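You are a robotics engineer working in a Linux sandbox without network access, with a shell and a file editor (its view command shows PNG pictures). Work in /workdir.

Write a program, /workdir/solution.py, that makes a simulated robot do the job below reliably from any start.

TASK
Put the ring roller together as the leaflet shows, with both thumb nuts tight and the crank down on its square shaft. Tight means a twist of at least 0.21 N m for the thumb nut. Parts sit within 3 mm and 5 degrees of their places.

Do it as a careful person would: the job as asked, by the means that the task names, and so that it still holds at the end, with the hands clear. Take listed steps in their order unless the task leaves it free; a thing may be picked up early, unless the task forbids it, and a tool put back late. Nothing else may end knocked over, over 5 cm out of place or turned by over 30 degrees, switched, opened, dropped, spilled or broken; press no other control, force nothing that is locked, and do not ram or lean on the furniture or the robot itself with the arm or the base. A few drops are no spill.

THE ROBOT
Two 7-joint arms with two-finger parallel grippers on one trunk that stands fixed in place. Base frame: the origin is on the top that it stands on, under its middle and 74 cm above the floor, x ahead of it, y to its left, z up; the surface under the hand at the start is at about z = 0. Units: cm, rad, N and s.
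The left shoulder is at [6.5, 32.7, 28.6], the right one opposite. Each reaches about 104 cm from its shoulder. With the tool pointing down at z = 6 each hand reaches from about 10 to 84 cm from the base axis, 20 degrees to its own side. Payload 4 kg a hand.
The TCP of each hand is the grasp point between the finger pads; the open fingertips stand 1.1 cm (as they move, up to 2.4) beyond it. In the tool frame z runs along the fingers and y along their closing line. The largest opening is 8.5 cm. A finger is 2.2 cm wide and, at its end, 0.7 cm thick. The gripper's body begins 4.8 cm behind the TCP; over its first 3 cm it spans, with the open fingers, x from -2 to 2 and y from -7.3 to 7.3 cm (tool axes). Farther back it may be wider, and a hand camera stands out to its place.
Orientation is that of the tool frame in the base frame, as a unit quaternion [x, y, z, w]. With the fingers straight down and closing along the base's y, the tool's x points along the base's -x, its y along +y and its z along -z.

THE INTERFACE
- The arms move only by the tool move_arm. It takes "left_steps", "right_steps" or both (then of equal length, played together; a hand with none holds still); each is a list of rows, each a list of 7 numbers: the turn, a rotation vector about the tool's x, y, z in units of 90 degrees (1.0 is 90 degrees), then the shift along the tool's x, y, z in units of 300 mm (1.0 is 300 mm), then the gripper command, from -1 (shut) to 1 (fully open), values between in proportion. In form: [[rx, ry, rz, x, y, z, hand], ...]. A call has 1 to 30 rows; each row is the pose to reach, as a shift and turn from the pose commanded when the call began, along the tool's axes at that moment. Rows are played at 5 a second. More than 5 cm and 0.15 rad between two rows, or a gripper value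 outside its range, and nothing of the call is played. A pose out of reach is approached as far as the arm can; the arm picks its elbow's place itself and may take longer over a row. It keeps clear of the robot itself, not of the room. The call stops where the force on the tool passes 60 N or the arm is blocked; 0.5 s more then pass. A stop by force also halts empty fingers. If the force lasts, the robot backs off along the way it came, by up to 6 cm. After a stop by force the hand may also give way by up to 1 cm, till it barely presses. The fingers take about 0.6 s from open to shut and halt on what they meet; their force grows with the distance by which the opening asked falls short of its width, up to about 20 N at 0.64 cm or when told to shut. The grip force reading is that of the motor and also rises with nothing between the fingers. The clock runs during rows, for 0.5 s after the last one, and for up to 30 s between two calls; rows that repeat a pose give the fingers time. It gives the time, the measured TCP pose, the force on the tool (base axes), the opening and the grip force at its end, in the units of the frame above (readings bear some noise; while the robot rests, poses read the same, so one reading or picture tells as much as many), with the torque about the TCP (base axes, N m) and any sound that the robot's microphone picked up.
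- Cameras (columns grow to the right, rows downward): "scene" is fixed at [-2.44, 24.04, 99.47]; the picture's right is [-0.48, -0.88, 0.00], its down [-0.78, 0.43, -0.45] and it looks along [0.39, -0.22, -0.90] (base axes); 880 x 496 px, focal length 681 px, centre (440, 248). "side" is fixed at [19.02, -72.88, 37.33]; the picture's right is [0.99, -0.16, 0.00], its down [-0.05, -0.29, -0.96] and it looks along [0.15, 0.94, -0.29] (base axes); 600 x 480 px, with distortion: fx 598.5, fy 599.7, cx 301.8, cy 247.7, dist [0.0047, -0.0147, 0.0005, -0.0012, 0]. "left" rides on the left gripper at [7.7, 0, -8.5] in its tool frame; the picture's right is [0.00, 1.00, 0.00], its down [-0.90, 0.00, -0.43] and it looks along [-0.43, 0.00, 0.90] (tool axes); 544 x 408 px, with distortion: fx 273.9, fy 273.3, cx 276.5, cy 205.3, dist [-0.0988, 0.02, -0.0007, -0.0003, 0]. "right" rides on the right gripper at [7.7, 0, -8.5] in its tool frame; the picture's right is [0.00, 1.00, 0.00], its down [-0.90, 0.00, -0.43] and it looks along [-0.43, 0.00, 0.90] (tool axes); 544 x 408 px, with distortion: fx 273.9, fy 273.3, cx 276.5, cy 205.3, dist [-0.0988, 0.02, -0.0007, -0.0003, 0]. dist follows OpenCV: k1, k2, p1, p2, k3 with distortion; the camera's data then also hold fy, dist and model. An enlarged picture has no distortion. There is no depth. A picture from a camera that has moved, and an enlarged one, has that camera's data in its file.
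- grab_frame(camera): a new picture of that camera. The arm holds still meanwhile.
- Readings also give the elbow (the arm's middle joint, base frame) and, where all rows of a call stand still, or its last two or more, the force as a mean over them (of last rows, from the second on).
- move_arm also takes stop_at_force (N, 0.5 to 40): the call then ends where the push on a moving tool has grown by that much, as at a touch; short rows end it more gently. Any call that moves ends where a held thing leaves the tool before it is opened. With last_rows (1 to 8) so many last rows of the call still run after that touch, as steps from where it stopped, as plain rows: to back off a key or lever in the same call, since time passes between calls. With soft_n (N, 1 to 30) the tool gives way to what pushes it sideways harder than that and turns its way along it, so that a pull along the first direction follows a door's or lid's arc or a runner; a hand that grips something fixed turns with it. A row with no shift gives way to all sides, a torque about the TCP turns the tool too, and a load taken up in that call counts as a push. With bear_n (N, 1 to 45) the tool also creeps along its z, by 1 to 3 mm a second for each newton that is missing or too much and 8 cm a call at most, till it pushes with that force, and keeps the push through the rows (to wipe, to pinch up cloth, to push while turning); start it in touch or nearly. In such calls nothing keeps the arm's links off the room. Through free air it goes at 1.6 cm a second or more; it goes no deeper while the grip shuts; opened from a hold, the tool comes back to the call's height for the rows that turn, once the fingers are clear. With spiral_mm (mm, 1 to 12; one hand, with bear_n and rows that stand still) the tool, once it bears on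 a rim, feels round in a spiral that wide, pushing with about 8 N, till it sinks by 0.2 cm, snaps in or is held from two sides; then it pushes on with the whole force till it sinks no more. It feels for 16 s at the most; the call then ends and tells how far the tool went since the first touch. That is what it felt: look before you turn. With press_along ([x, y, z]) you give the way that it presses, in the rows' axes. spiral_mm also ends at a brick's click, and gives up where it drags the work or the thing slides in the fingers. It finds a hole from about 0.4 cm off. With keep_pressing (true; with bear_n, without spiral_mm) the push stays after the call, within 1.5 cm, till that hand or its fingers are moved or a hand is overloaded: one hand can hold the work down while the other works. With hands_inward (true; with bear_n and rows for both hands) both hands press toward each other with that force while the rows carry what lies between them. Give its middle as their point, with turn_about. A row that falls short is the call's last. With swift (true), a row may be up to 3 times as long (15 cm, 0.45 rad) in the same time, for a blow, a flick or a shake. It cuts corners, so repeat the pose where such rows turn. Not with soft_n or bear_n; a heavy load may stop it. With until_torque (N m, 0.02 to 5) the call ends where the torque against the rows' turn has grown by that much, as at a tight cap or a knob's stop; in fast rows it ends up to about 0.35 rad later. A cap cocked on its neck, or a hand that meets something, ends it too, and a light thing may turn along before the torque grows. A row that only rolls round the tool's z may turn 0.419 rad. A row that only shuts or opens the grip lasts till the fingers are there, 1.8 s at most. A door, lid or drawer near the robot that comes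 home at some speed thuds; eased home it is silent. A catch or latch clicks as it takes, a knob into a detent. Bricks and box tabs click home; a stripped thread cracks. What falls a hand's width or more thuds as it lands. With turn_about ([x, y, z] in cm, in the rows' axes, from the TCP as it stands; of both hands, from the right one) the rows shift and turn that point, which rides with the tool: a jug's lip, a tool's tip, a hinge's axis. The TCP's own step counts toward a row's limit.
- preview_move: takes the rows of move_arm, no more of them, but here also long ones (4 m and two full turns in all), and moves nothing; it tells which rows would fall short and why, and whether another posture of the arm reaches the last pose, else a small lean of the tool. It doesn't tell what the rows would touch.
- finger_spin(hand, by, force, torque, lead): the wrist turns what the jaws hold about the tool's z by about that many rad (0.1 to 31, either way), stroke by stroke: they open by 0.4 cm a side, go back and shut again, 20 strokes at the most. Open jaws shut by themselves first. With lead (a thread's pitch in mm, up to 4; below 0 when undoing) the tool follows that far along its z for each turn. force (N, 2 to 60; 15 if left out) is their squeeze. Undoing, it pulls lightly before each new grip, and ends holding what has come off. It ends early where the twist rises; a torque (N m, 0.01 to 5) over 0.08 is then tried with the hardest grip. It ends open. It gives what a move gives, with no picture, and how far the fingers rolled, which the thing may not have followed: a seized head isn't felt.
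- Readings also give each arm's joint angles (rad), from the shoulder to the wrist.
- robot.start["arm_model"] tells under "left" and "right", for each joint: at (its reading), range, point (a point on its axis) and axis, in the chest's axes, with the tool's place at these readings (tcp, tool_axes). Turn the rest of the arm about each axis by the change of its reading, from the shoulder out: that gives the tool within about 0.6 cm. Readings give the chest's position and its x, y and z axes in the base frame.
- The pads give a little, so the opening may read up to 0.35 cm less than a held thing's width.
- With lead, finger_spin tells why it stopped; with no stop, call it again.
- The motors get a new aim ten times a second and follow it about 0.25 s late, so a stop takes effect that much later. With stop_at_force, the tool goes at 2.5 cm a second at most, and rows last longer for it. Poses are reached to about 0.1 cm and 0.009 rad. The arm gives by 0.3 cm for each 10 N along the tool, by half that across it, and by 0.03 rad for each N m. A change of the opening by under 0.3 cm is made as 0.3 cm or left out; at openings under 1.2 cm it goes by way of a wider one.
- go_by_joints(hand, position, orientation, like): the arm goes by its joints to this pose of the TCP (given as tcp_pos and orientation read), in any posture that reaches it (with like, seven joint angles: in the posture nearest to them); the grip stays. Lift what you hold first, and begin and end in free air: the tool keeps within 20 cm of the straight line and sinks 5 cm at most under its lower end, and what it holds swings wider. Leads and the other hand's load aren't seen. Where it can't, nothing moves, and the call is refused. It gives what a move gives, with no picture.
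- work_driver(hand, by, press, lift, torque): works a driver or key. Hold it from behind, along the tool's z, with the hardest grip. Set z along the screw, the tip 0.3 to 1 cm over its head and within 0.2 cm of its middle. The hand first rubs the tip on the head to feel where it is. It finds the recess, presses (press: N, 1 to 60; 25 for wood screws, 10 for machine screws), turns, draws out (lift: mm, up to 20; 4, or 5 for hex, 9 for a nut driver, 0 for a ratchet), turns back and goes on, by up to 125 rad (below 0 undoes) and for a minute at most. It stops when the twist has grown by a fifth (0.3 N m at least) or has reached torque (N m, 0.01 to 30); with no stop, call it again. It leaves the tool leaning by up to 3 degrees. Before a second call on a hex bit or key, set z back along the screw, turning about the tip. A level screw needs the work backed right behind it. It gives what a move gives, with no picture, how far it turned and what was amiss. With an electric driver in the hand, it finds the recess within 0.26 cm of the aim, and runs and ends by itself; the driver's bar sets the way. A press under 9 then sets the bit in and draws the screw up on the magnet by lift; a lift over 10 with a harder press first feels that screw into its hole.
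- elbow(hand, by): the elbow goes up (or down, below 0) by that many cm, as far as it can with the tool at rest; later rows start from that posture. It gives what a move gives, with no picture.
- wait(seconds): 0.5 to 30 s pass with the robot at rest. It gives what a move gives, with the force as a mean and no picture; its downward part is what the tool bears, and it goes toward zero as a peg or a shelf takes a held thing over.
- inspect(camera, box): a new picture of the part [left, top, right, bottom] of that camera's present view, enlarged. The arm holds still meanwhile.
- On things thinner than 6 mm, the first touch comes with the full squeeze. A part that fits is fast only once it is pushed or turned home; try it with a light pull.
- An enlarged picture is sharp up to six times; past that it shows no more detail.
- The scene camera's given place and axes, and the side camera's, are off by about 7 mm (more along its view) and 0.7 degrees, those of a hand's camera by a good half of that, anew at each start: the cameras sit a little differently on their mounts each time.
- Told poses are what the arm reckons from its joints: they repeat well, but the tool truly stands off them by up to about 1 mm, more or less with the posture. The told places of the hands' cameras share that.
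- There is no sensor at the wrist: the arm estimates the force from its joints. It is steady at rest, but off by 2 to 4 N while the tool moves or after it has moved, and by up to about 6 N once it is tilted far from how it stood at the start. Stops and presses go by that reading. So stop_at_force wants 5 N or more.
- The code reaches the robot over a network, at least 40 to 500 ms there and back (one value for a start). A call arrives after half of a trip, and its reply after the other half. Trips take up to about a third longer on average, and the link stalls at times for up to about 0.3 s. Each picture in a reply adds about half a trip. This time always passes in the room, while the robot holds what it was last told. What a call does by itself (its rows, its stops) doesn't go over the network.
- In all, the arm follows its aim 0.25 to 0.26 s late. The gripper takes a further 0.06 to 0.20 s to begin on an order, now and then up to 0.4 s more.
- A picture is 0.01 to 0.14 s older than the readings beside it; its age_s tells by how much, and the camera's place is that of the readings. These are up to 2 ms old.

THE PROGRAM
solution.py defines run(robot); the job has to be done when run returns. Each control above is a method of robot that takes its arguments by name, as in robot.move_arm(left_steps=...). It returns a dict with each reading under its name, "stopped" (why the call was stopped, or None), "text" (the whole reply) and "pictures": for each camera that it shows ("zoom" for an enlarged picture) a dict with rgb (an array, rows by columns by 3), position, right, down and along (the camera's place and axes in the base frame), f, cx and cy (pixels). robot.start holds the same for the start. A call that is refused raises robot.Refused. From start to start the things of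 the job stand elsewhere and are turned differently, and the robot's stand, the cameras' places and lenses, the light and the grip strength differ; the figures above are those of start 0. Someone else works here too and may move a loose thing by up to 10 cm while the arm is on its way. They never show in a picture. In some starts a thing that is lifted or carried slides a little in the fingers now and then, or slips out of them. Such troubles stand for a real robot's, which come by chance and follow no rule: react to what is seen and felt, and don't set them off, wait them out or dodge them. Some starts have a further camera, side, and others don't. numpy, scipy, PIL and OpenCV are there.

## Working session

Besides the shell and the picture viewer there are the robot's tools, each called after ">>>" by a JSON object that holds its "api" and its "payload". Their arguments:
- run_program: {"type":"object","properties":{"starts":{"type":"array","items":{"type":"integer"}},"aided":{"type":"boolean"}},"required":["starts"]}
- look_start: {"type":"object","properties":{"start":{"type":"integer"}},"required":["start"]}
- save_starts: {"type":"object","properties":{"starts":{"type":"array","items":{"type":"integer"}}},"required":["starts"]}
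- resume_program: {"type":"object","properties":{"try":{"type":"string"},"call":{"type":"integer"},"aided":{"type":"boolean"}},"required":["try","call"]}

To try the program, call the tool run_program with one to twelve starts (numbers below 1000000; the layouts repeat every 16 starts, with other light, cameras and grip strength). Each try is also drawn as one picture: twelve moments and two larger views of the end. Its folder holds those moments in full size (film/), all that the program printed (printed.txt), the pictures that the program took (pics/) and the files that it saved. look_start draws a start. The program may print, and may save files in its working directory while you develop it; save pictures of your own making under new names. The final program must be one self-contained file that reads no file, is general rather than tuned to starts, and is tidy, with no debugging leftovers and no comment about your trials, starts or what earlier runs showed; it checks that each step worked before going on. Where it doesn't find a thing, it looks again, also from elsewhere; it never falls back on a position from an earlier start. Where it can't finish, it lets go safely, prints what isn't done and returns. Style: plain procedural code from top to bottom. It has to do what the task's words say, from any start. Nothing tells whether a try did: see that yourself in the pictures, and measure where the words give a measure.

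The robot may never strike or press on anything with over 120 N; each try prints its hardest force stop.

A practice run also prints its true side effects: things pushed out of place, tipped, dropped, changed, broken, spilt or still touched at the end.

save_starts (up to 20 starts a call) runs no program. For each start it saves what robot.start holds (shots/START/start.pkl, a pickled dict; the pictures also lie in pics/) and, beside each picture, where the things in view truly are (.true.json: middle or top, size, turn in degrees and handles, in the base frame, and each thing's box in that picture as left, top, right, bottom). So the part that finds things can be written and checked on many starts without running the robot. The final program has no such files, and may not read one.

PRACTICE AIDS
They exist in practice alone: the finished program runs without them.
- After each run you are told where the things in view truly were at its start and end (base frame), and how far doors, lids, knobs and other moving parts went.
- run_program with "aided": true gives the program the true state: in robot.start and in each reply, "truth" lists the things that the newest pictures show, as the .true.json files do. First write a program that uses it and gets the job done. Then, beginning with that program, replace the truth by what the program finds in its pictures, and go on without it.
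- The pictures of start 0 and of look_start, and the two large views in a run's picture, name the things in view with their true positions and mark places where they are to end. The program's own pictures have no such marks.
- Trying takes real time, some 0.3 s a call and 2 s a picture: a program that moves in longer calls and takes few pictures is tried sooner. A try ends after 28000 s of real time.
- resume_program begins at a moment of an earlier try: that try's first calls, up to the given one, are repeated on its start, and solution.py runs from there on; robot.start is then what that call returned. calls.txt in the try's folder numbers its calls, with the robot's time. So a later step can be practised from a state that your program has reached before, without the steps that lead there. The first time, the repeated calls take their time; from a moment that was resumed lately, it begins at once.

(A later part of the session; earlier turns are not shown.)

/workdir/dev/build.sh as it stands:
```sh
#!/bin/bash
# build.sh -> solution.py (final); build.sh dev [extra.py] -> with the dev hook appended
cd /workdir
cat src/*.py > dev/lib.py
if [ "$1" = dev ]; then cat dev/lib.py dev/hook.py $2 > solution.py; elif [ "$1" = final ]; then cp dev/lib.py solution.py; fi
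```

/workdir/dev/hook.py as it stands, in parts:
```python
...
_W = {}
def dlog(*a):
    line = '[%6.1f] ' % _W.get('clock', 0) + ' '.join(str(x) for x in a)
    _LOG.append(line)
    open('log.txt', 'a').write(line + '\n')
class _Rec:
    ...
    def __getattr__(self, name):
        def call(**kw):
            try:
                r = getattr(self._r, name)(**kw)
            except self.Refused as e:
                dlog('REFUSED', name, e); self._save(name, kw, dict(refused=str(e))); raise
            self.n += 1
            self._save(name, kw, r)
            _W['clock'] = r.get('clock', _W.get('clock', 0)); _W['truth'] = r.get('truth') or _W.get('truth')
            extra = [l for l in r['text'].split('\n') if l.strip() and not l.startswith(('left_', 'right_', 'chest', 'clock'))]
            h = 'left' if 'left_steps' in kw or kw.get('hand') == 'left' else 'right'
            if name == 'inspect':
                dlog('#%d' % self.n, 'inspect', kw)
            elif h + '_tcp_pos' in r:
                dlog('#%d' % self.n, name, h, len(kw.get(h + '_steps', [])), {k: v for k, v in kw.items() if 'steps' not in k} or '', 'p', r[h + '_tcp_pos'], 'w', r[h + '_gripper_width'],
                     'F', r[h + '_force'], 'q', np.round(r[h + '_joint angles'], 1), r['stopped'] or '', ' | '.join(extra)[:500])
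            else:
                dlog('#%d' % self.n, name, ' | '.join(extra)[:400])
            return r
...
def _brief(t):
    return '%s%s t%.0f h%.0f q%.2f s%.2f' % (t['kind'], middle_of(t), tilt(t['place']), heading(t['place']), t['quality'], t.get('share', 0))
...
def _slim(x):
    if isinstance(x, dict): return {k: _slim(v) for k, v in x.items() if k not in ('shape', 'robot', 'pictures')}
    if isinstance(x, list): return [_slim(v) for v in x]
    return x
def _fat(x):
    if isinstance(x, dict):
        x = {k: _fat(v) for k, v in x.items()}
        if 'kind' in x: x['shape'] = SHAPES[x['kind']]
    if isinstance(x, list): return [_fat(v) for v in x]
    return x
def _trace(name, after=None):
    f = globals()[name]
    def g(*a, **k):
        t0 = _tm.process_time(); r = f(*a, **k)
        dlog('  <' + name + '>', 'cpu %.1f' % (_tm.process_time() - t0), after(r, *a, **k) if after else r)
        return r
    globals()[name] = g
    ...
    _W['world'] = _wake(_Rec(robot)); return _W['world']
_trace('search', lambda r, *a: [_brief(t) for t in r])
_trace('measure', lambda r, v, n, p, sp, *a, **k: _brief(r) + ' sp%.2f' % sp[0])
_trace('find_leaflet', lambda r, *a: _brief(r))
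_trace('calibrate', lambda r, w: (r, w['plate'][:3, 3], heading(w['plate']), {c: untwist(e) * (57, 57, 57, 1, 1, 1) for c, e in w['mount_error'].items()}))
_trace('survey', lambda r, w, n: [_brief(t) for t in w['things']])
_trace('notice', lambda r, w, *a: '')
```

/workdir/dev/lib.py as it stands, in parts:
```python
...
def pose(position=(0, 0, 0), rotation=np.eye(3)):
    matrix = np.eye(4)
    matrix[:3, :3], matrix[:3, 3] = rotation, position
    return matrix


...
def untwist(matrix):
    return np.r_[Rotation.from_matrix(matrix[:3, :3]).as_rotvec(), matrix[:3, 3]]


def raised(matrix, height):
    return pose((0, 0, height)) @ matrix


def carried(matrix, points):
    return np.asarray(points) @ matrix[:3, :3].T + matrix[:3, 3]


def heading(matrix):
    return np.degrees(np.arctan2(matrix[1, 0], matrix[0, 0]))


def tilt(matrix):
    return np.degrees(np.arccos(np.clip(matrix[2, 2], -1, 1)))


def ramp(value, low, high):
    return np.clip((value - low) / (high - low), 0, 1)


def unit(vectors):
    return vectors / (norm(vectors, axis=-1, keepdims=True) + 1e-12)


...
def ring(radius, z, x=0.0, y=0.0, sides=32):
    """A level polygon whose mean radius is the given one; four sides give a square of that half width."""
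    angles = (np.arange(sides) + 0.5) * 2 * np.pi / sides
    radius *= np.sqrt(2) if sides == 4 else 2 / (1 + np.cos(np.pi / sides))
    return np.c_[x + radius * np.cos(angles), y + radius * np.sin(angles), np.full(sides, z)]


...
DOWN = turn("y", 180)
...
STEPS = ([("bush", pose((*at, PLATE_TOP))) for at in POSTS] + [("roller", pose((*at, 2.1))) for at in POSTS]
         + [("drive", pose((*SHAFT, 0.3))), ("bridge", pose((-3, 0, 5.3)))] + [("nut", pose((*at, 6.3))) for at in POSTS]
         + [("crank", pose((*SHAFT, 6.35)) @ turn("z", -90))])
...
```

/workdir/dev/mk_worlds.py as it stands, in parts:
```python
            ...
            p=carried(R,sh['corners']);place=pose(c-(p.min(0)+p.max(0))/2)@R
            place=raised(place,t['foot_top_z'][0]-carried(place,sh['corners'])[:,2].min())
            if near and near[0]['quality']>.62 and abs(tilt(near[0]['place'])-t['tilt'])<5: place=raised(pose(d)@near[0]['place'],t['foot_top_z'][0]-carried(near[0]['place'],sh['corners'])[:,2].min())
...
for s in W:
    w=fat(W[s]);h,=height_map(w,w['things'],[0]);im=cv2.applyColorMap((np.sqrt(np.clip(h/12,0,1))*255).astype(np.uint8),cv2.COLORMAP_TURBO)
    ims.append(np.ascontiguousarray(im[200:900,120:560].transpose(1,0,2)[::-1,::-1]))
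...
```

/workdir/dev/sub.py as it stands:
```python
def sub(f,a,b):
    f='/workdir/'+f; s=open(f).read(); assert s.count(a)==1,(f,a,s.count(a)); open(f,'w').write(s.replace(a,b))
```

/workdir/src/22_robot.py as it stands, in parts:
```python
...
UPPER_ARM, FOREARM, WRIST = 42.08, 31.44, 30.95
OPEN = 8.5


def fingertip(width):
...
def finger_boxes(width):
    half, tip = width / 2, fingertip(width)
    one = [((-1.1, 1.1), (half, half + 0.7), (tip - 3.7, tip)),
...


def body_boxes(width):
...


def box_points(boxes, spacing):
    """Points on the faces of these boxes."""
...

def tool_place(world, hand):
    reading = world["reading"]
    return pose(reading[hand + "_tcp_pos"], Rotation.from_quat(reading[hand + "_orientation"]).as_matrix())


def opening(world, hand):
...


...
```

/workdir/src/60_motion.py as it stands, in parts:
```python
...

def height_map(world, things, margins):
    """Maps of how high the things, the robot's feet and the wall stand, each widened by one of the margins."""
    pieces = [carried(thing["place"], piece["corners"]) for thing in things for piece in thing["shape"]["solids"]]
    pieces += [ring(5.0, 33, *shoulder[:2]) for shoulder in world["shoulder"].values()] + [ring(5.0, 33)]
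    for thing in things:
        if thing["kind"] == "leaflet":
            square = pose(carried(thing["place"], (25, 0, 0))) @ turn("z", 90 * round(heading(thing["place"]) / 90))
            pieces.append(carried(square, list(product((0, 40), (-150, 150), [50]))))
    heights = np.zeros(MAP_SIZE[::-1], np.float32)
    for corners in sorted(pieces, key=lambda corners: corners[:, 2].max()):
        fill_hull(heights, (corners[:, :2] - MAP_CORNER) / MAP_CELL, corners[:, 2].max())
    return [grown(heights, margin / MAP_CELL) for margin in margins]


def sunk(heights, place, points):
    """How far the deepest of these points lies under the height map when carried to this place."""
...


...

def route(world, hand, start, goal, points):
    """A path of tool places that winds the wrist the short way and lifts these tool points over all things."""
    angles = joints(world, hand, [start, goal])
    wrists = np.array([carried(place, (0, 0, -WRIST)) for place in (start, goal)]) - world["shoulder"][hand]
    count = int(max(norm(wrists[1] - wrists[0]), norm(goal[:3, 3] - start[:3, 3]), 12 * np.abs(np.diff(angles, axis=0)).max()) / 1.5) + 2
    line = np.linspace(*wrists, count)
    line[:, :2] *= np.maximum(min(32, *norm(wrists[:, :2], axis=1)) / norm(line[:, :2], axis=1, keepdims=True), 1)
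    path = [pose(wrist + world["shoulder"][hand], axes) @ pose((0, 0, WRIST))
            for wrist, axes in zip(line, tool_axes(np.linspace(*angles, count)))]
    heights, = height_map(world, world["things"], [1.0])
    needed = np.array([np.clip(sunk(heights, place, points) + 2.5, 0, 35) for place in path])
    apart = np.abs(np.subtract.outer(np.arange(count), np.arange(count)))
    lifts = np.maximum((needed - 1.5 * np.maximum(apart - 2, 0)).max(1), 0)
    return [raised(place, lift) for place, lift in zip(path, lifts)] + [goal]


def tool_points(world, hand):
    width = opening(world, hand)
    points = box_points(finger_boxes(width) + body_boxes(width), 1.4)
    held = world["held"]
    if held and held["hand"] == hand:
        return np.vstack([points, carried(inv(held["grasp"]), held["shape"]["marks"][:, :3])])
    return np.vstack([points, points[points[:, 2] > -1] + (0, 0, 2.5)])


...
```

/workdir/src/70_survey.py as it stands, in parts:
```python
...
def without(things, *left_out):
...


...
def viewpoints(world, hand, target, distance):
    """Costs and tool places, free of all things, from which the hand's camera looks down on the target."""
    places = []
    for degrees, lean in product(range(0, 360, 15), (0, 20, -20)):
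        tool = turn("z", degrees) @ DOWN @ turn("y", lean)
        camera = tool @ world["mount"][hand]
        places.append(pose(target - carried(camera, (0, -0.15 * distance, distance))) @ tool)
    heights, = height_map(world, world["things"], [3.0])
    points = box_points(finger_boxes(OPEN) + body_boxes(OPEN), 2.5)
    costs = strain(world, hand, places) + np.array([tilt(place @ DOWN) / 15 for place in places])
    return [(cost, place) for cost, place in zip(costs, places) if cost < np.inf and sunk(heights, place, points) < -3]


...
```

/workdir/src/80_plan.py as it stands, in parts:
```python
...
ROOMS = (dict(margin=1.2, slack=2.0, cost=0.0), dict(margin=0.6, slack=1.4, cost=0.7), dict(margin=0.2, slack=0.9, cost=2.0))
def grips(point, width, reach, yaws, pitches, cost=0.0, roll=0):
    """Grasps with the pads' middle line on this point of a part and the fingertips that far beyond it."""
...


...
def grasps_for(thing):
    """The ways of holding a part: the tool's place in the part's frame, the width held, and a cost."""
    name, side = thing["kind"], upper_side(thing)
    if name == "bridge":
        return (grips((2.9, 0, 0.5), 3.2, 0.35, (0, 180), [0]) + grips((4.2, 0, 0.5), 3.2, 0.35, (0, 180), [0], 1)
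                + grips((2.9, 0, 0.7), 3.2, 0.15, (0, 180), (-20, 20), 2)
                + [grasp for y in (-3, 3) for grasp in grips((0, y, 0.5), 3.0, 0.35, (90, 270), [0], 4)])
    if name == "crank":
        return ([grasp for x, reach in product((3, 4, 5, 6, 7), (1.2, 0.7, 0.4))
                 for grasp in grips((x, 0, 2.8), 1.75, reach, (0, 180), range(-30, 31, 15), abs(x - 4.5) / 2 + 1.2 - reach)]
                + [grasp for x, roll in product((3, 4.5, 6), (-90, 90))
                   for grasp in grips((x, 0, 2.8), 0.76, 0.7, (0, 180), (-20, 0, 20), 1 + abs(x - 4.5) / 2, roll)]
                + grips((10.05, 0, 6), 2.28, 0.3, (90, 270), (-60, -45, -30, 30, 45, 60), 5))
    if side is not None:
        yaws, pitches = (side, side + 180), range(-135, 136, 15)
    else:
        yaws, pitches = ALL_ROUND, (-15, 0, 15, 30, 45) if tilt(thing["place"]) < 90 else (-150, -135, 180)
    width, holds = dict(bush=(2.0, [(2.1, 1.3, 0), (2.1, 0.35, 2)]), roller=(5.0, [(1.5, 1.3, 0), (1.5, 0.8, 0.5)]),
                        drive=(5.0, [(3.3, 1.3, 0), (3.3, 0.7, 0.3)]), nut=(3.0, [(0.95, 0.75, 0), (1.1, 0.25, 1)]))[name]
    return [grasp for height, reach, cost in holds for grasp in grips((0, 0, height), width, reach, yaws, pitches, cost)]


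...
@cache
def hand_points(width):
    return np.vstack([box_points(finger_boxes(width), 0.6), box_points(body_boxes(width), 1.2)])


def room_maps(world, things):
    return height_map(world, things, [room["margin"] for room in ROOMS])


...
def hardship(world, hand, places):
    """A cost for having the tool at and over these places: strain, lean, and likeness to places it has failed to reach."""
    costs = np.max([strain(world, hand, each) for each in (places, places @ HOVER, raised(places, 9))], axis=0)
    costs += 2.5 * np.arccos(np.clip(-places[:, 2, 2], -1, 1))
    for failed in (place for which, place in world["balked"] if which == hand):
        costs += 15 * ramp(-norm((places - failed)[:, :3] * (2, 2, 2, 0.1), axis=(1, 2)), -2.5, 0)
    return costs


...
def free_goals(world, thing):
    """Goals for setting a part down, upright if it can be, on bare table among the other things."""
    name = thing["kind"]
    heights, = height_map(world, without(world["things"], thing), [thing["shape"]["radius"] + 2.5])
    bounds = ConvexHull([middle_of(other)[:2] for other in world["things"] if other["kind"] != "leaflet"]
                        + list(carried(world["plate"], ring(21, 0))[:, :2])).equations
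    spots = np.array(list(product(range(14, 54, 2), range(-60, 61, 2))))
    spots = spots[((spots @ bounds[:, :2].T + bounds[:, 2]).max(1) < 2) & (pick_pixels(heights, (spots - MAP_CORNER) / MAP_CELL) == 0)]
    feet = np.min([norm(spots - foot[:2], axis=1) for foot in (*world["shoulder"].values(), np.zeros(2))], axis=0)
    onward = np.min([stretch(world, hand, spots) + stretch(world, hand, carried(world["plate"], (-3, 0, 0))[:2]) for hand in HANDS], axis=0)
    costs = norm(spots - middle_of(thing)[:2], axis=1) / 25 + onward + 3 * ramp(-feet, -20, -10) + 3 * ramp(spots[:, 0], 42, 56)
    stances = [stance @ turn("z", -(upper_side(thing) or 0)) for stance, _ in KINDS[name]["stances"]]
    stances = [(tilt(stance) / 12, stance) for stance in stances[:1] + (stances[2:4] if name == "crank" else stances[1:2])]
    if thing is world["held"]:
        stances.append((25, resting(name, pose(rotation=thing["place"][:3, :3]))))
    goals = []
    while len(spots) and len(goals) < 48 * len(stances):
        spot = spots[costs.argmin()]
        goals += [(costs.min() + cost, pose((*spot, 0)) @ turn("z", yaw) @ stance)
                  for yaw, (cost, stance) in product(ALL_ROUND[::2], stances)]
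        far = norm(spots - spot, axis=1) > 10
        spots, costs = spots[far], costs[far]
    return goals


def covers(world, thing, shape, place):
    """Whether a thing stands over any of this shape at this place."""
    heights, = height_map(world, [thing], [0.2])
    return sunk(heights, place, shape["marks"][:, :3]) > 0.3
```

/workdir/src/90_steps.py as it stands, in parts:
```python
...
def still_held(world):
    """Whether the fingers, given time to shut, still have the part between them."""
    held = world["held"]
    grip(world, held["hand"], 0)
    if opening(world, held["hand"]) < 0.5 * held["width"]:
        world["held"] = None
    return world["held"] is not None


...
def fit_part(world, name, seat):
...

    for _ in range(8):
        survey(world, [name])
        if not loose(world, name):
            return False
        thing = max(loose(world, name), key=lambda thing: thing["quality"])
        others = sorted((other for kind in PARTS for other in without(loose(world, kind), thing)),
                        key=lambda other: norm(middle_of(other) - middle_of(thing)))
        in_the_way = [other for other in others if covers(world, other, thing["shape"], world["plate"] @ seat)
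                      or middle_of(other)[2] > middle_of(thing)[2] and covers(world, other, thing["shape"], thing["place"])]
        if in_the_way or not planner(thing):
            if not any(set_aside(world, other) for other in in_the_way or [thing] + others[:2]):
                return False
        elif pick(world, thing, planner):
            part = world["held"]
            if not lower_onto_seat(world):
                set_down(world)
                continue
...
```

```bash
cd /workdir && sed -i "s/t\['foot_top_z'\]\[0\]-carried/max(t['foot_top_z'][0],0)-carried/g" dev/mk_worlds.py && python - <<'E'
import sys; sys.path.insert(0,'dev')
from sub import sub
sub('src/60_motion.py','''def height_map(world, things, margins):
    """Maps of how high the things, the robot's feet and the wall stand, each widened by one of the margins."""
    pieces = [carried(thing["place"], piece["corners"]) for thing in things for piece in thing["shape"]["solids"]]
    pieces += [ring(5.0, 33, *shoulder[:2]) for shoulder in world["shoulder"].values()] + [ring(5.0, 33)]
''','''def feet(world):
    """Where the two arms and the mast stand on the table."""
    return [shoulder[:2] for shoulder in world["shoulder"].values()] + [np.zeros(2)]


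def height_map(things, margins, columns=()):
    """Maps of how high the things, the wall and the robot's columns stand, each widened by one of the margins."""
    pieces = [carried(thing["place"], piece["corners"]) for thing in things for piece in thing["shape"]["solids"]]
    pieces += [ring(COLUMN, 45, *at) for at in columns]
''')
sub('src/60_motion.py','''def route(world, hand, start, goal, points):
    """A path of tool places that winds the wrist the short way and lifts these tool points over all things."""''','''def eased(needs, slope):
    """The least values along a path that meet the needs and change no faster than the slope."""
    apart = np.abs(np.subtract.outer(np.arange(len(needs)), np.arange(len(needs))))
    return np.maximum((needs - slope * np.maximum(apart - 2, 0)).max(1), 0)


def route(world, hand, start, goal, points):
    """A path of tool places that winds the wrist the short way and takes these tool points clear of everything."""''')
sub('src/60_motion.py','''    heights, = height_map(world, world["things"], [1.0])
    needed = np.array([np.clip(sunk(heights, place, points) + 2.5, 0, 35) for place in path])
    apart = np.abs(np.subtract.outer(np.arange(count), np.arange(count)))
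    lifts = np.maximum((needed - 1.5 * np.maximum(apart - 2, 0)).max(1), 0)
    return [raised(place, lift) for place, lift in zip(path, lifts)] + [goal]
''','''    for foot in feet(world):
        away = unit(np.array([carried(place, (0, 0, -8))[:2] for place in path]) - foot)
        gaps = [(carried(place, points)[:, :2] - foot) @ np.c_[way, way[::-1] * (1, -1)] for place, way in zip(path, away)]
        needs = np.array([(COLUMN + 3 - gap[np.abs(gap[:, 1]) < COLUMN + 1, 0]).max(initial=0) for gap in gaps])
        needs = np.minimum(needs, 1.5 * np.minimum(np.arange(count), np.arange(count)[::-1]))
        path = [pose((*(way * push), 0)) @ place for place, way, push in zip(path, away, eased(needs, 1))]
    path = [start] + path + [goal]
    heights, = height_map(world["things"], [1.0])
    needs = np.array([min(sunk(np.maximum(heights, 1.5), place, points) + 2.5, 35) for place in path])
    return [raised(place, lift) for place, lift in zip(path, eased(needs, 1.5))] + [goal]
''')
sub('src/60_motion.py','''    width = opening(world, hand)
    points = box_points(finger_boxes(width) + body_boxes(width), 1.4)
    held = world["held"]
    if held and held["hand"] == hand:
        return np.vstack([points, carried(inv(held["grasp"]), held["shape"]["marks"][:, :3])])
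    return np.vstack([points, points[points[:, 2] > -1] + (0, 0, 2.5)])
''','''    held = world["held"]
    if held and held["hand"] == hand:
        return np.vstack([hand_points(held["width"]), carried(inv(held["grasp"]), held["shape"]["marks"][:, :3])])
    return np.vstack([hand_points(OPEN), box_points(finger_boxes(3.0), 1.0) + (0, 0, 1)])
''')
sub('src/80_plan.py','''@cache
def hand_points(width):
    return np.vstack([box_points(finger_boxes(width), 0.6), box_points(body_boxes(width), 1.2)])


''','')
sub('src/22_robot.py','''def tool_place(world, hand):''','''@cache
def hand_points(width):
    return np.vstack([box_points(finger_boxes(width), 0.6), box_points(body_boxes(width), 1.2)])


def tool_place(world, hand):''')
sub('src/22_robot.py','OPEN = 8.5\n','OPEN = 8.5\nCOLUMN = 5.0\n')
sub('src/80_plan.py','height_map(world, things, [room["margin"] for room in ROOMS])','height_map(things, [room["margin"] for room in ROOMS], feet(world))')
sub('src/80_plan.py','height_map(world, without(world["things"], thing), [thing["shape"]["radius"] + 2.5])','height_map(without(world["things"], thing), [thing["shape"]["radius"] + 2.5], feet(world))')
sub('src/80_plan.py','''    feet = np.min([norm(spots - foot[:2], axis=1) for foot in (*world["shoulder"].values(), np.zeros(2))], axis=0)
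''','''    space = np.min([norm(spots - foot, axis=1) for foot in feet(world)], axis=0)
''')
sub('src/80_plan.py','3 * ramp(-feet, -20, -10)','3 * ramp(-space, -20, -10)')
sub('src/80_plan.py','''def covers(world, thing, shape, place):''','''def covers(thing, shape, place):''')
sub('src/80_plan.py','height_map(world, [thing], [0.2])','height_map([thing], [0.2])')
sub('src/80_plan.py','grips((2.9, 0, 0.5), 3.2, 0.35, (0, 180), [0]) + grips((4.2, 0, 0.5), 3.2, 0.35, (0, 180), [0], 1)\n                + grips((2.9, 0, 0.7)','grips((3, 0, 0.5), 3.2, 0.35, (0, 180), [0]) + grips((4.2, 0, 0.5), 3.2, 0.35, (0, 180), [0], 2)\n                + grips((3.6, 0, 0.7)')
sub('src/80_plan.py','''    costs += 2.5 * np.arccos(np.clip(-places[:, 2, 2], -1, 1))
''','''    lean = np.degrees(np.arccos(np.clip(-places[:, 2, 2], -1, 1)))
    costs += lean / 22 + 5 * ramp(lean, 50, 80)
''')
sub('src/70_survey.py','''    heights, = height_map(world, world["things"], [3.0])
    points = box_points(finger_boxes(OPEN) + body_boxes(OPEN), 2.5)
''','''    heights, = height_map(world["things"], [3.0], feet(world))
''')
sub('src/70_survey.py','sunk(heights, place, points) < -3]','sunk(heights, place, hand_points(OPEN)) < -3]')
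sub('src/90_steps.py','''covers(world, other, thing["shape"], world["plate"] @ seat)''','''covers(other, thing["shape"], world["plate"] @ seat)''')
sub('src/90_steps.py','''covers(world, other, thing["shape"], thing["place"])''','''covers(other, thing["shape"], thing["place"])''')
sub('dev/mk_worlds.py',"height_map(w,w['things'],[0])","height_map(w['things'],[0],feet(w))")
E
dev/build.sh lib; python dev/mk_worlds.py >/dev/null; python dev/t_logic.py
```

```text
0 cpu 11 rows 626 bush/l c2.5 t0/0 o2.0 | bush/l c2.2 t0/0 o2.0 | roller/l c1.0 t0/0 o2.0 | roller/r c0.3 t0/0 o2.0 | drive[18 -2]/r c16.5 t15/75 o0.9 ASIDE[16  6] t0 | drive/r c0.6 t0/0 o2.0 yaw0 | bridge/l c1.4 t0/0 o2.0 | nut/l c1.4 t0/0 o2.0 | nut/r c0.8 t0/0 o2.0 | crank[ 42 -18]/r c8.1 t30/30 o2.0 w2.3 yaw-90 []
1 cpu 7 rows 454 bush/r c3.9 t15/15 o2.0 | bush/r c2.3 t0/0 o2.0 | roller/r c0.1 t0/0 o2.0 | roller/r c0.2 t0/0 o2.0 | drive/r c1.5 t0/0 o2.0 yaw-90 | bridge/l c0.3 t0/0 o2.0 | nut/l c0.9 t0/0 o2.0 | nut/l c0.9 t0/0 o2.0 | crank/l c4.3 t20/15 o2.0 w1.8 yaw-90 []
2 cpu 7 rows 486 bush/r c4.0 t15/15 o2.0 | bush/r c2.6 t0/0 o2.0 | roller/r c2.1 t15/15 o2.0 | roller/l c0.3 t0/0 o2.0 | drive/l c2.0 t0/0 o2.0 yaw0 | bridge/l c0.2 t0/0 o2.0 | nut/l c0.9 t0/0 o2.0 | nut/l c0.9 t0/0 o2.0 | crank/r c1.7 t6/15 o2.0 w1.8 yaw-90 []
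3 cpu 8 rows 596 bush/r c3.9 t15/15 o2.0 | bush/r c2.4 t0/0 o2.0 | roller/r c0.2 t0/0 o2.0 | roller/r c0.2 t0/0 o2.0 | drive/r c0.7 t0/0 o2.0 yaw-90 | bridge/l c1.0 t0/0 o2.0 | nut/l c1.0 t0/0 o2.0 | nut/r c1.1 t0/0 o2.0 | crank/l c1.9 t14/0 o2.0 w1.8 yaw-90 []
4 cpu 8 rows 484 bush/r c2.1 t0/0 o2.0 | bush/r c2.4 t0/0 o2.0 | roller/r c0.1 t0/0 o2.0 | roller/r c0.3 t0/0 o2.0 | drive/r c1.3 t0/0 o2.0 yaw180 | bridge/l c0.5 t0/0 o2.0 | nut/l c0.9 t0/0 o2.0 | nut/l c1.1 t0/0 o2.0 | crank/l c2.5 t3/15 o2.0 w1.8 yaw-90 []
5 cpu 9 rows 512 bush/r c2.2 t0/0 o2.0 | bush/r c2.1 t0/0 o2.0 | roller[11 45]/r c6.4 t30/30 o0.9 | roller/r c1.8 t0/0 o2.0 | drive/r c0.6 t0/0 o2.0 yaw180 | bridge/r c1.0 t0/0 o2.0 | nut/l c3.2 t0/0 o2.0 | nut[27 42]/l c4.7 t15/15 o2.0 ASIDE[20  4] t0 | nut/l c1.1 t0/0 o2.0 | crank/l c4.0 t1/0 o1.4 w1.8 yaw-90 []
6 cpu 11 rows 632 bush/r c2.1 t0/0 o2.0 | bush/r c2.1 t0/0 o2.0 | roller/r c2.4 t15/15 o2.0 | roller/r c0.3 t0/0 o2.0 | drive/l c0.7 t0/0 o2.0 yaw-90 | bridge/l c0.6 t0/0 o2.0 | nut/l c2.5 t0/0 o2.0 | nut/r c3.1 t15/15 o2.0 ASIDE[24 24] t0 | nut/r c0.9 t0/0 o2.0 | crank[ 42 -11]/l c16.2 t1/90 o0.9 w0.8 yaw-0 []
7 cpu 7 rows 633 bush/l c2.2 t0/0 o2.0 | bush/l c3.9 t15/15 o2.0 | roller/l c0.1 t0/0 o2.0 | roller/l c0.3 t0/0 o2.0 | drive[ 28 -42]/r c9.2 t45/45 o2.0 yaw135 | bridge/l c0.7 t0/0 o2.0 | nut/r c0.8 t0/0 o2.0 | nut/r c0.9 t0/0 o2.0 | crank/l c1.2 t13/0 o2.0 w1.8 yaw-135 []
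8 cpu 8 rows 478 bush/r c2.4 t0/0 o2.0 | bush/r c4.1 t15/15 o2.0 | roller/r c0.1 t0/0 o2.0 | roller/l c0.4 t0/0 o2.0 | drive/r c0.6 t0/0 o2.0 yaw0 | bridge/r c1.0 t0/0 o2.0 | nut/r c0.9 t0/0 o2.0 | nut/r c2.7 t0/0 o1.4 | crank[39 -6]/r c4.5 t1/15 o0.9 w1.8 yaw-90 []
9 cpu 7 rows 578 bush/l c3.8 t15/15 o2.0 | bush/l c2.5 t0/0 o2.0 | roller/r c2.2 t15/15 o2.0 | roller/l c0.8 t0/0 o2.0 | drive/l c0.6 t0/0 o2.0 yaw0 | bridge/r c0.6 t0/0 o2.0 | nut/r c0.8 t0/0 o2.0 | nut/l c2.6 t0/0 o2.0 | crank/l c1.8 t1/15 o2.0 w1.8 yaw-90 []
10 cpu 9 rows 564 bush/r c2.3 t0/0 o2.0 | bush/r c3.7 t0/0 o2.0 | roller/r c0.1 t0/0 o2.0 | roller/r c0.3 t0/0 o2.0 | drive/l c0.5 t0/0 o2.0 yaw180 | bridge/l c0.2 t0/0 o2.0 | nut/l c1.2 t0/0 o2.0 | nut/r c3.0 t15/15 o2.0 ASIDE[14 14] t0 | nut/r c0.9 t0/0 o2.0 | crank/r c1.5 t2/15 o2.0 w1.8 yaw-90 []
11 cpu 9 rows 686 bush[12 26]/r c4.7 t15/15 o1.4 | bush/r c2.2 t0/0 o2.0 | roller[ 9 48]/r c5.4 t30/30 o1.4 | roller/l c2.3 t15/15 o2.0 | drive/l c1.0 t0/0 o2.0 yaw90 | bridge/r c0.8 t0/0 o2.0 | nut/l c3.9 t0/0 o2.0 ASIDE[28 10] t0 | nut/r c2.9 t0/0 o2.0 | nut/r c0.9 t0/0 o2.0 | crank/l c3.4 t21/0 o1.4 w1.8 yaw-90 []
12 cpu 13 rows 690 bush/l c2.3 t0/0 o2.0 | bush/r c2.4 t0/0 o2.0 | roller/r c0.2 t0/0 o2.0 | roller/r c0.2 t0/0 o2.0 | drive/r c1.1 t0/0 o2.0 yaw0 | crank[ 17 -20]/l c4.8 t4/1 o2.0 w1.8 ASIDE[31 17] t14 | bridge/l c0.2 t0/0 o2.0 | nut/r c0.8 t0/0 o2.0 | nut/r c3.8 t15/15 o2.0 ASIDE[14 14] t0 | nut/r c0.9 t0/0 o2.0 | crank/l c1.7 t14/0 o2.0 w1.8 yaw-90 []
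13 cpu 9 rows 602 bush/l c2.2 t0/0 o2.0 | bush/r c2.3 t0/0 o2.0 | roller/l c0.4 t0/0 o2.0 | roller/r c0.3 t0/0 o2.0 | drive/l c0.5 t0/0 o2.0 yaw-90 | bridge/l c0.2 t0/0 o2.0 | nut/l c2.3 t0/0 o2.0 | nut/l c1.3 t0/0 o2.0 | crank[ 42 -15]/l c17.4 t4/90 o0.9 w0.8 yaw-0 []
14 cpu 10 rows 682 bush[ 38 -53]/l c7.1 t45/45 o2.0 | bush/l c2.2 t0/0 o2.0 | roller/l c3.6 t30/30 o2.0 | roller/r c3.4 t15/15 o2.0 | drive/l c2.1 t15/15 o2.0 yaw180 | bridge/l c0.9 t0/0 o2.0 | nut[ 13 -56]/r c4.5 t15/15 o2.0 ASIDE[ 30 -24] t0 | nut/r c2.1 t0/0 o2.0 ASIDE[ 34 -20] t0 | nut/l c0.8 t0/0 o2.0 | nut/l c0.8 t0/0 o2.0 | crank[ 50 -26]/r c5.6 t27/15 o2.0 w1.8 yaw-90 []
15 cpu 10 rows 666 bush/r c3.3 t0/0 o2.0 | bush/r c2.2 t0/0 o2.0 | roller/l c2.2 t15/15 o2.0 | roller/l c0.6 t0/0 o2.0 | drive[ 31 -30]/r c7.9 t45/45 o2.0 yaw150 | crank/r c2.9 t5/1 o2.0 w1.8 ASIDE[ 8 14] t14 | bridge/r c1.3 t0/0 o2.0 | nut/l c3.9 t0/0 o2.0 | nut/l c0.9 t0/0 o2.0 | crank/r c1.5 t1/15 o2.0 w1.8 yaw-120 []
```

```bash
cd /workdir && python - <<'E'
s=open('dev/hook.py').read()
s=s[:s.index("_trace('search'")]
s+='''_trace('search', lambda r, *a: [_brief(t) for t in r])
_trace('settle', lambda r, *a, **k: _brief(r))
_trace('find_leaflet', lambda r, *a: _brief(r))
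_trace('calibrate', lambda r, w: (r, w['plate'][:3, 3], heading(w['plate']), {c: untwist(e) * (57, 57, 57, 1, 1, 1) for c, e in w['mount_error'].items()}))
_trace('survey', lambda r, w, n: [_brief(t) for t in w['things'] if t['kind'] in n])
_trace('best_plan', lambda p, w, t, *a: p and '%s %s c%.1f open%.1f w%.1f g%s tilt %.0f/%.0f goal%s t%.0f h%.0f' % (t['kind'], p['hand'], p['cost'], p['opening'] or 0, p['width'], p['grasp'][:3, 3],
       tilt(t['place'] @ p['grasp'] @ DOWN), tilt(p['goal'] @ p['grasp'] @ DOWN), p['goal'][:3, 3], tilt(p['goal']), heading(p['goal'])))
_trace('plate_shift', lambda r, w, v: untwist(inv(w['plate']) @ r @ w['plate']) * (57, 57, 57, 1, 1, 1))
_trace('offset', lambda r, g, p: (np.array(r), (inv(g) @ p)[:2, 3], 'h %.1f' % heading(inv(g) @ p)))
_trace('confirm', lambda r, w, p: (r, _brief(w['things'][-1])))
for _n in ('pick', 'close_on', 'lower_onto_seat', 'set_aside', 'set_down', 'carry'): _trace(_n)
_mh = measure_held
def measure_held(world):
    g = world['held']['grasp']; _W['sight'] = []; r = _mh(world)
    dlog('  <measure_held>', r, 'change in tool frame', untwist(inv(world['held']['grasp']) @ g) * (57, 57, 57, 1, 1, 1), np.array(_W['sight'])); return r
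_si = sighting
def sighting(*a):
    r = _si(*a); _W.setdefault('sight', []).append(r['quality']); return r
_fp = fit_part
def fit_part(world, name, seat):
    k = next(i for i, (n, s) in enumerate(STEPS) if s is seat)
    if k < _W.get('skip', 0): return True
    if k >= _W.get('until', 99): return False
    n = world['robot'].n
    _pk.dump((k, _slim(world)), open('w_%d.pkl' % n, 'wb'))
    dlog('=== STEP', k, name, 'after call', n); print('step', k, name, 'call', n, 'clock', _W.get('clock'))
    return _fp(world, name, seat)
_run = run
def run(robot):
    import json as _js, os as _os
    cfg = _js.load(open('/workdir/dev/cfg.json')) if _os.path.exists('/workdir/dev/cfg.json') else {}
    _W['until'] = cfg.get('until', 99); t0 = _tm.time()
    if robot.start.get('clock') != 0:
        k, w = _pk.load(open('/workdir/runs/' + cfg['resume'], 'rb')); w = _fat(w); w['robot'] = _Rec(robot); _W['world'] = w; _W['skip'] = k
        w['robot'].n = int(cfg['resume'].split('_')[-1][:-4])
        globals().update(wake=lambda r: w, clear_view=lambda w: 0, find_bench=lambda w: 1, calibrate=lambda w: 1)
    try:
        _run(robot)
    finally:
        _pk.dump(_slim(_W['world']), open('world.pkl', 'wb')); print('clock', _W.get('clock'), 'real %.0f' % (_tm.time() - t0))
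'''
s=s.replace("'F', r[h + '_force'],","'F', r[h + '_force'], 'Mz', r[h + '_moment'][2],").replace("not l.startswith(('left_', 'right_', 'chest', 'clock'))]","not l.startswith(('left_', 'right_', 'chest', 'clock')) and 'joints allow a turn' not in l]")
open('dev/hook.py','w').write(s)
E
echo '{"until":7}' > dev/cfg.json; dev/build.sh dev; python -c "import solution"
```

```text
(no output)
```

>>> {"api": "run_program", "payload": {"starts": [8,2], "aided": true}}

```text
start 8: the program ran to its end; ended at 530 s after 228 calls; force stops 0; side effects: none; picture: runs/009_start8/film.png
truly, at the start (base frame, cm): bronze bush middle [34.1, 28.8, 1.8], turned 80.0 degrees; grooved roller middle [17.8, 12.7, 1.5], turned 74.0 degrees; bronze bush middle [31.2, 39.0, 1.8], turned -43.0 degrees; grooved roller middle [48.3, 46.6, 1.5], turned -175.0 degrees; knurled drive roller middle [47.2, -33.6, 4.5], turned -25.0 degrees; bridge plate middle [28.5, -14.4, 0.5], turned -105.0 degrees; crank middle [38.7, -6.3, 2.9], turned -133.0 degrees; thumb nut middle [40.3, 19.4, 0.8], turned -25.0 degrees; thumb nut middle [17.0, 36.3, 0.8], turned -106.0 degrees; rolled steel ring middle [63.9, 52.9, 2.4], turned -79.0 degrees; rolled steel ring middle [64.0, 53.0, 0.8], turned -90.0 degrees; leaflet middle [60.2, 1.0, 13.3], turned -99.0 degrees; crank rest middle [40.5, -17.5, 1.8], turned -90.0 degrees
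truly, at the end (base frame, cm): bronze bush middle [28.2, 10.5, 3.8], turned 83.0 degrees; grooved roller middle [28.1, 1.4, 3.8], turned 55.0 degrees; bronze bush middle [28.2, 1.5, 3.8], turned -61.0 degrees; grooved roller middle [28.3, 10.6, 3.8], turned 152.0 degrees; knurled drive roller middle [34.6, 6.0, 5.0], turned -1.0 degrees; bridge plate middle [31.5, 6.1, 6.0], turned -90.0 degrees; crank middle [38.7, -6.3, 2.9], turned -133.0 degrees; thumb nut middle [40.3, 19.4, 0.8], turned -25.0 degrees; thumb nut middle [28.2, 10.5, 7.2], turned -65.0 degrees
step 0 bush call 31 clock 53.4
step 1 bush call 82 clock 136.0
step 2 roller call 109 clock 170.5
step 3 roller call 166 clock 256.3
step 4 drive call 182 clock 283.2
step 5 bridge call 196 clock 302.1
step 6 nut call 210 clock 320.2
not done: nut
clock 530.1 real 1516

start 2: the program ran to its end; ended at 357 s after 208 calls; force stops 0; side effects: none; picture: runs/009_start2/film.png
truly, at the start (base frame, cm): bronze bush middle [21.7, 37.2, 1.8], turned 38.0 degrees; grooved roller middle [6.2, 9.1, 1.5], turned -87.0 degrees; bronze bush middle [26.5, 31.7, 1.8], turned 1.0 degrees; grooved roller middle [45.2, 27.5, 1.5], turned 103.0 degrees; knurled drive roller middle [19.8, -35.9, 4.5], turned -39.0 degrees; bridge plate middle [29.2, -22.8, 0.5], turned -107.0 degrees; crank middle [39.4, -39.4, 2.9], turned 171.0 degrees; thumb nut middle [42.7, 12.5, 0.8], turned 67.0 degrees; thumb nut middle [35.1, 12.5, 0.8], turned 136.0 degrees; leaflet middle [62.3, -1.9, 13.3], turned -85.0 degrees; crank rest middle [40.5, -27.5, 1.8], turned -90.0 degrees; rolled steel ring middle [63.9, 42.9, 2.4], turned -79.0 degrees; rolled steel ring middle [64.0, 43.0, 0.8], turned -90.0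 degrees; roller rest middle [27.5, -39.0, 1.1], turned -90.0 degrees
truly, at the end (base frame, cm): bronze bush middle [28.2, -8.5, 3.8], turned 84.0 degrees; grooved roller middle [6.2, 9.1, 1.5], turned -87.0 degrees; bronze bush middle [28.2, 0.5, 3.8], turned 19.0 degrees; grooved roller middle [45.2, 27.5, 1.5], turned 103.0 degrees; knurled drive roller middle [19.8, -35.9, 4.5], turned -39.0 degrees; bridge plate middle [29.2, -22.8, 0.5], turned -107.0 degrees; crank middle [39.4, -39.4, 2.9], turned 171.0 degrees; thumb nut middle [42.7, 12.5, 0.8], turned 67.0 degrees; thumb nut middle [35.1, 12.5, 0.8], turned 136.0 degrees; roller rest middle [27.5, -39.0, 1.1], turned -90.0 degrees
step 0 bush call 53 clock 88.6
step 1 bush call 132 clock 192.4
step 2 roller call 146 clock 211.5
not done: roller
clock 357.0 real 958
```

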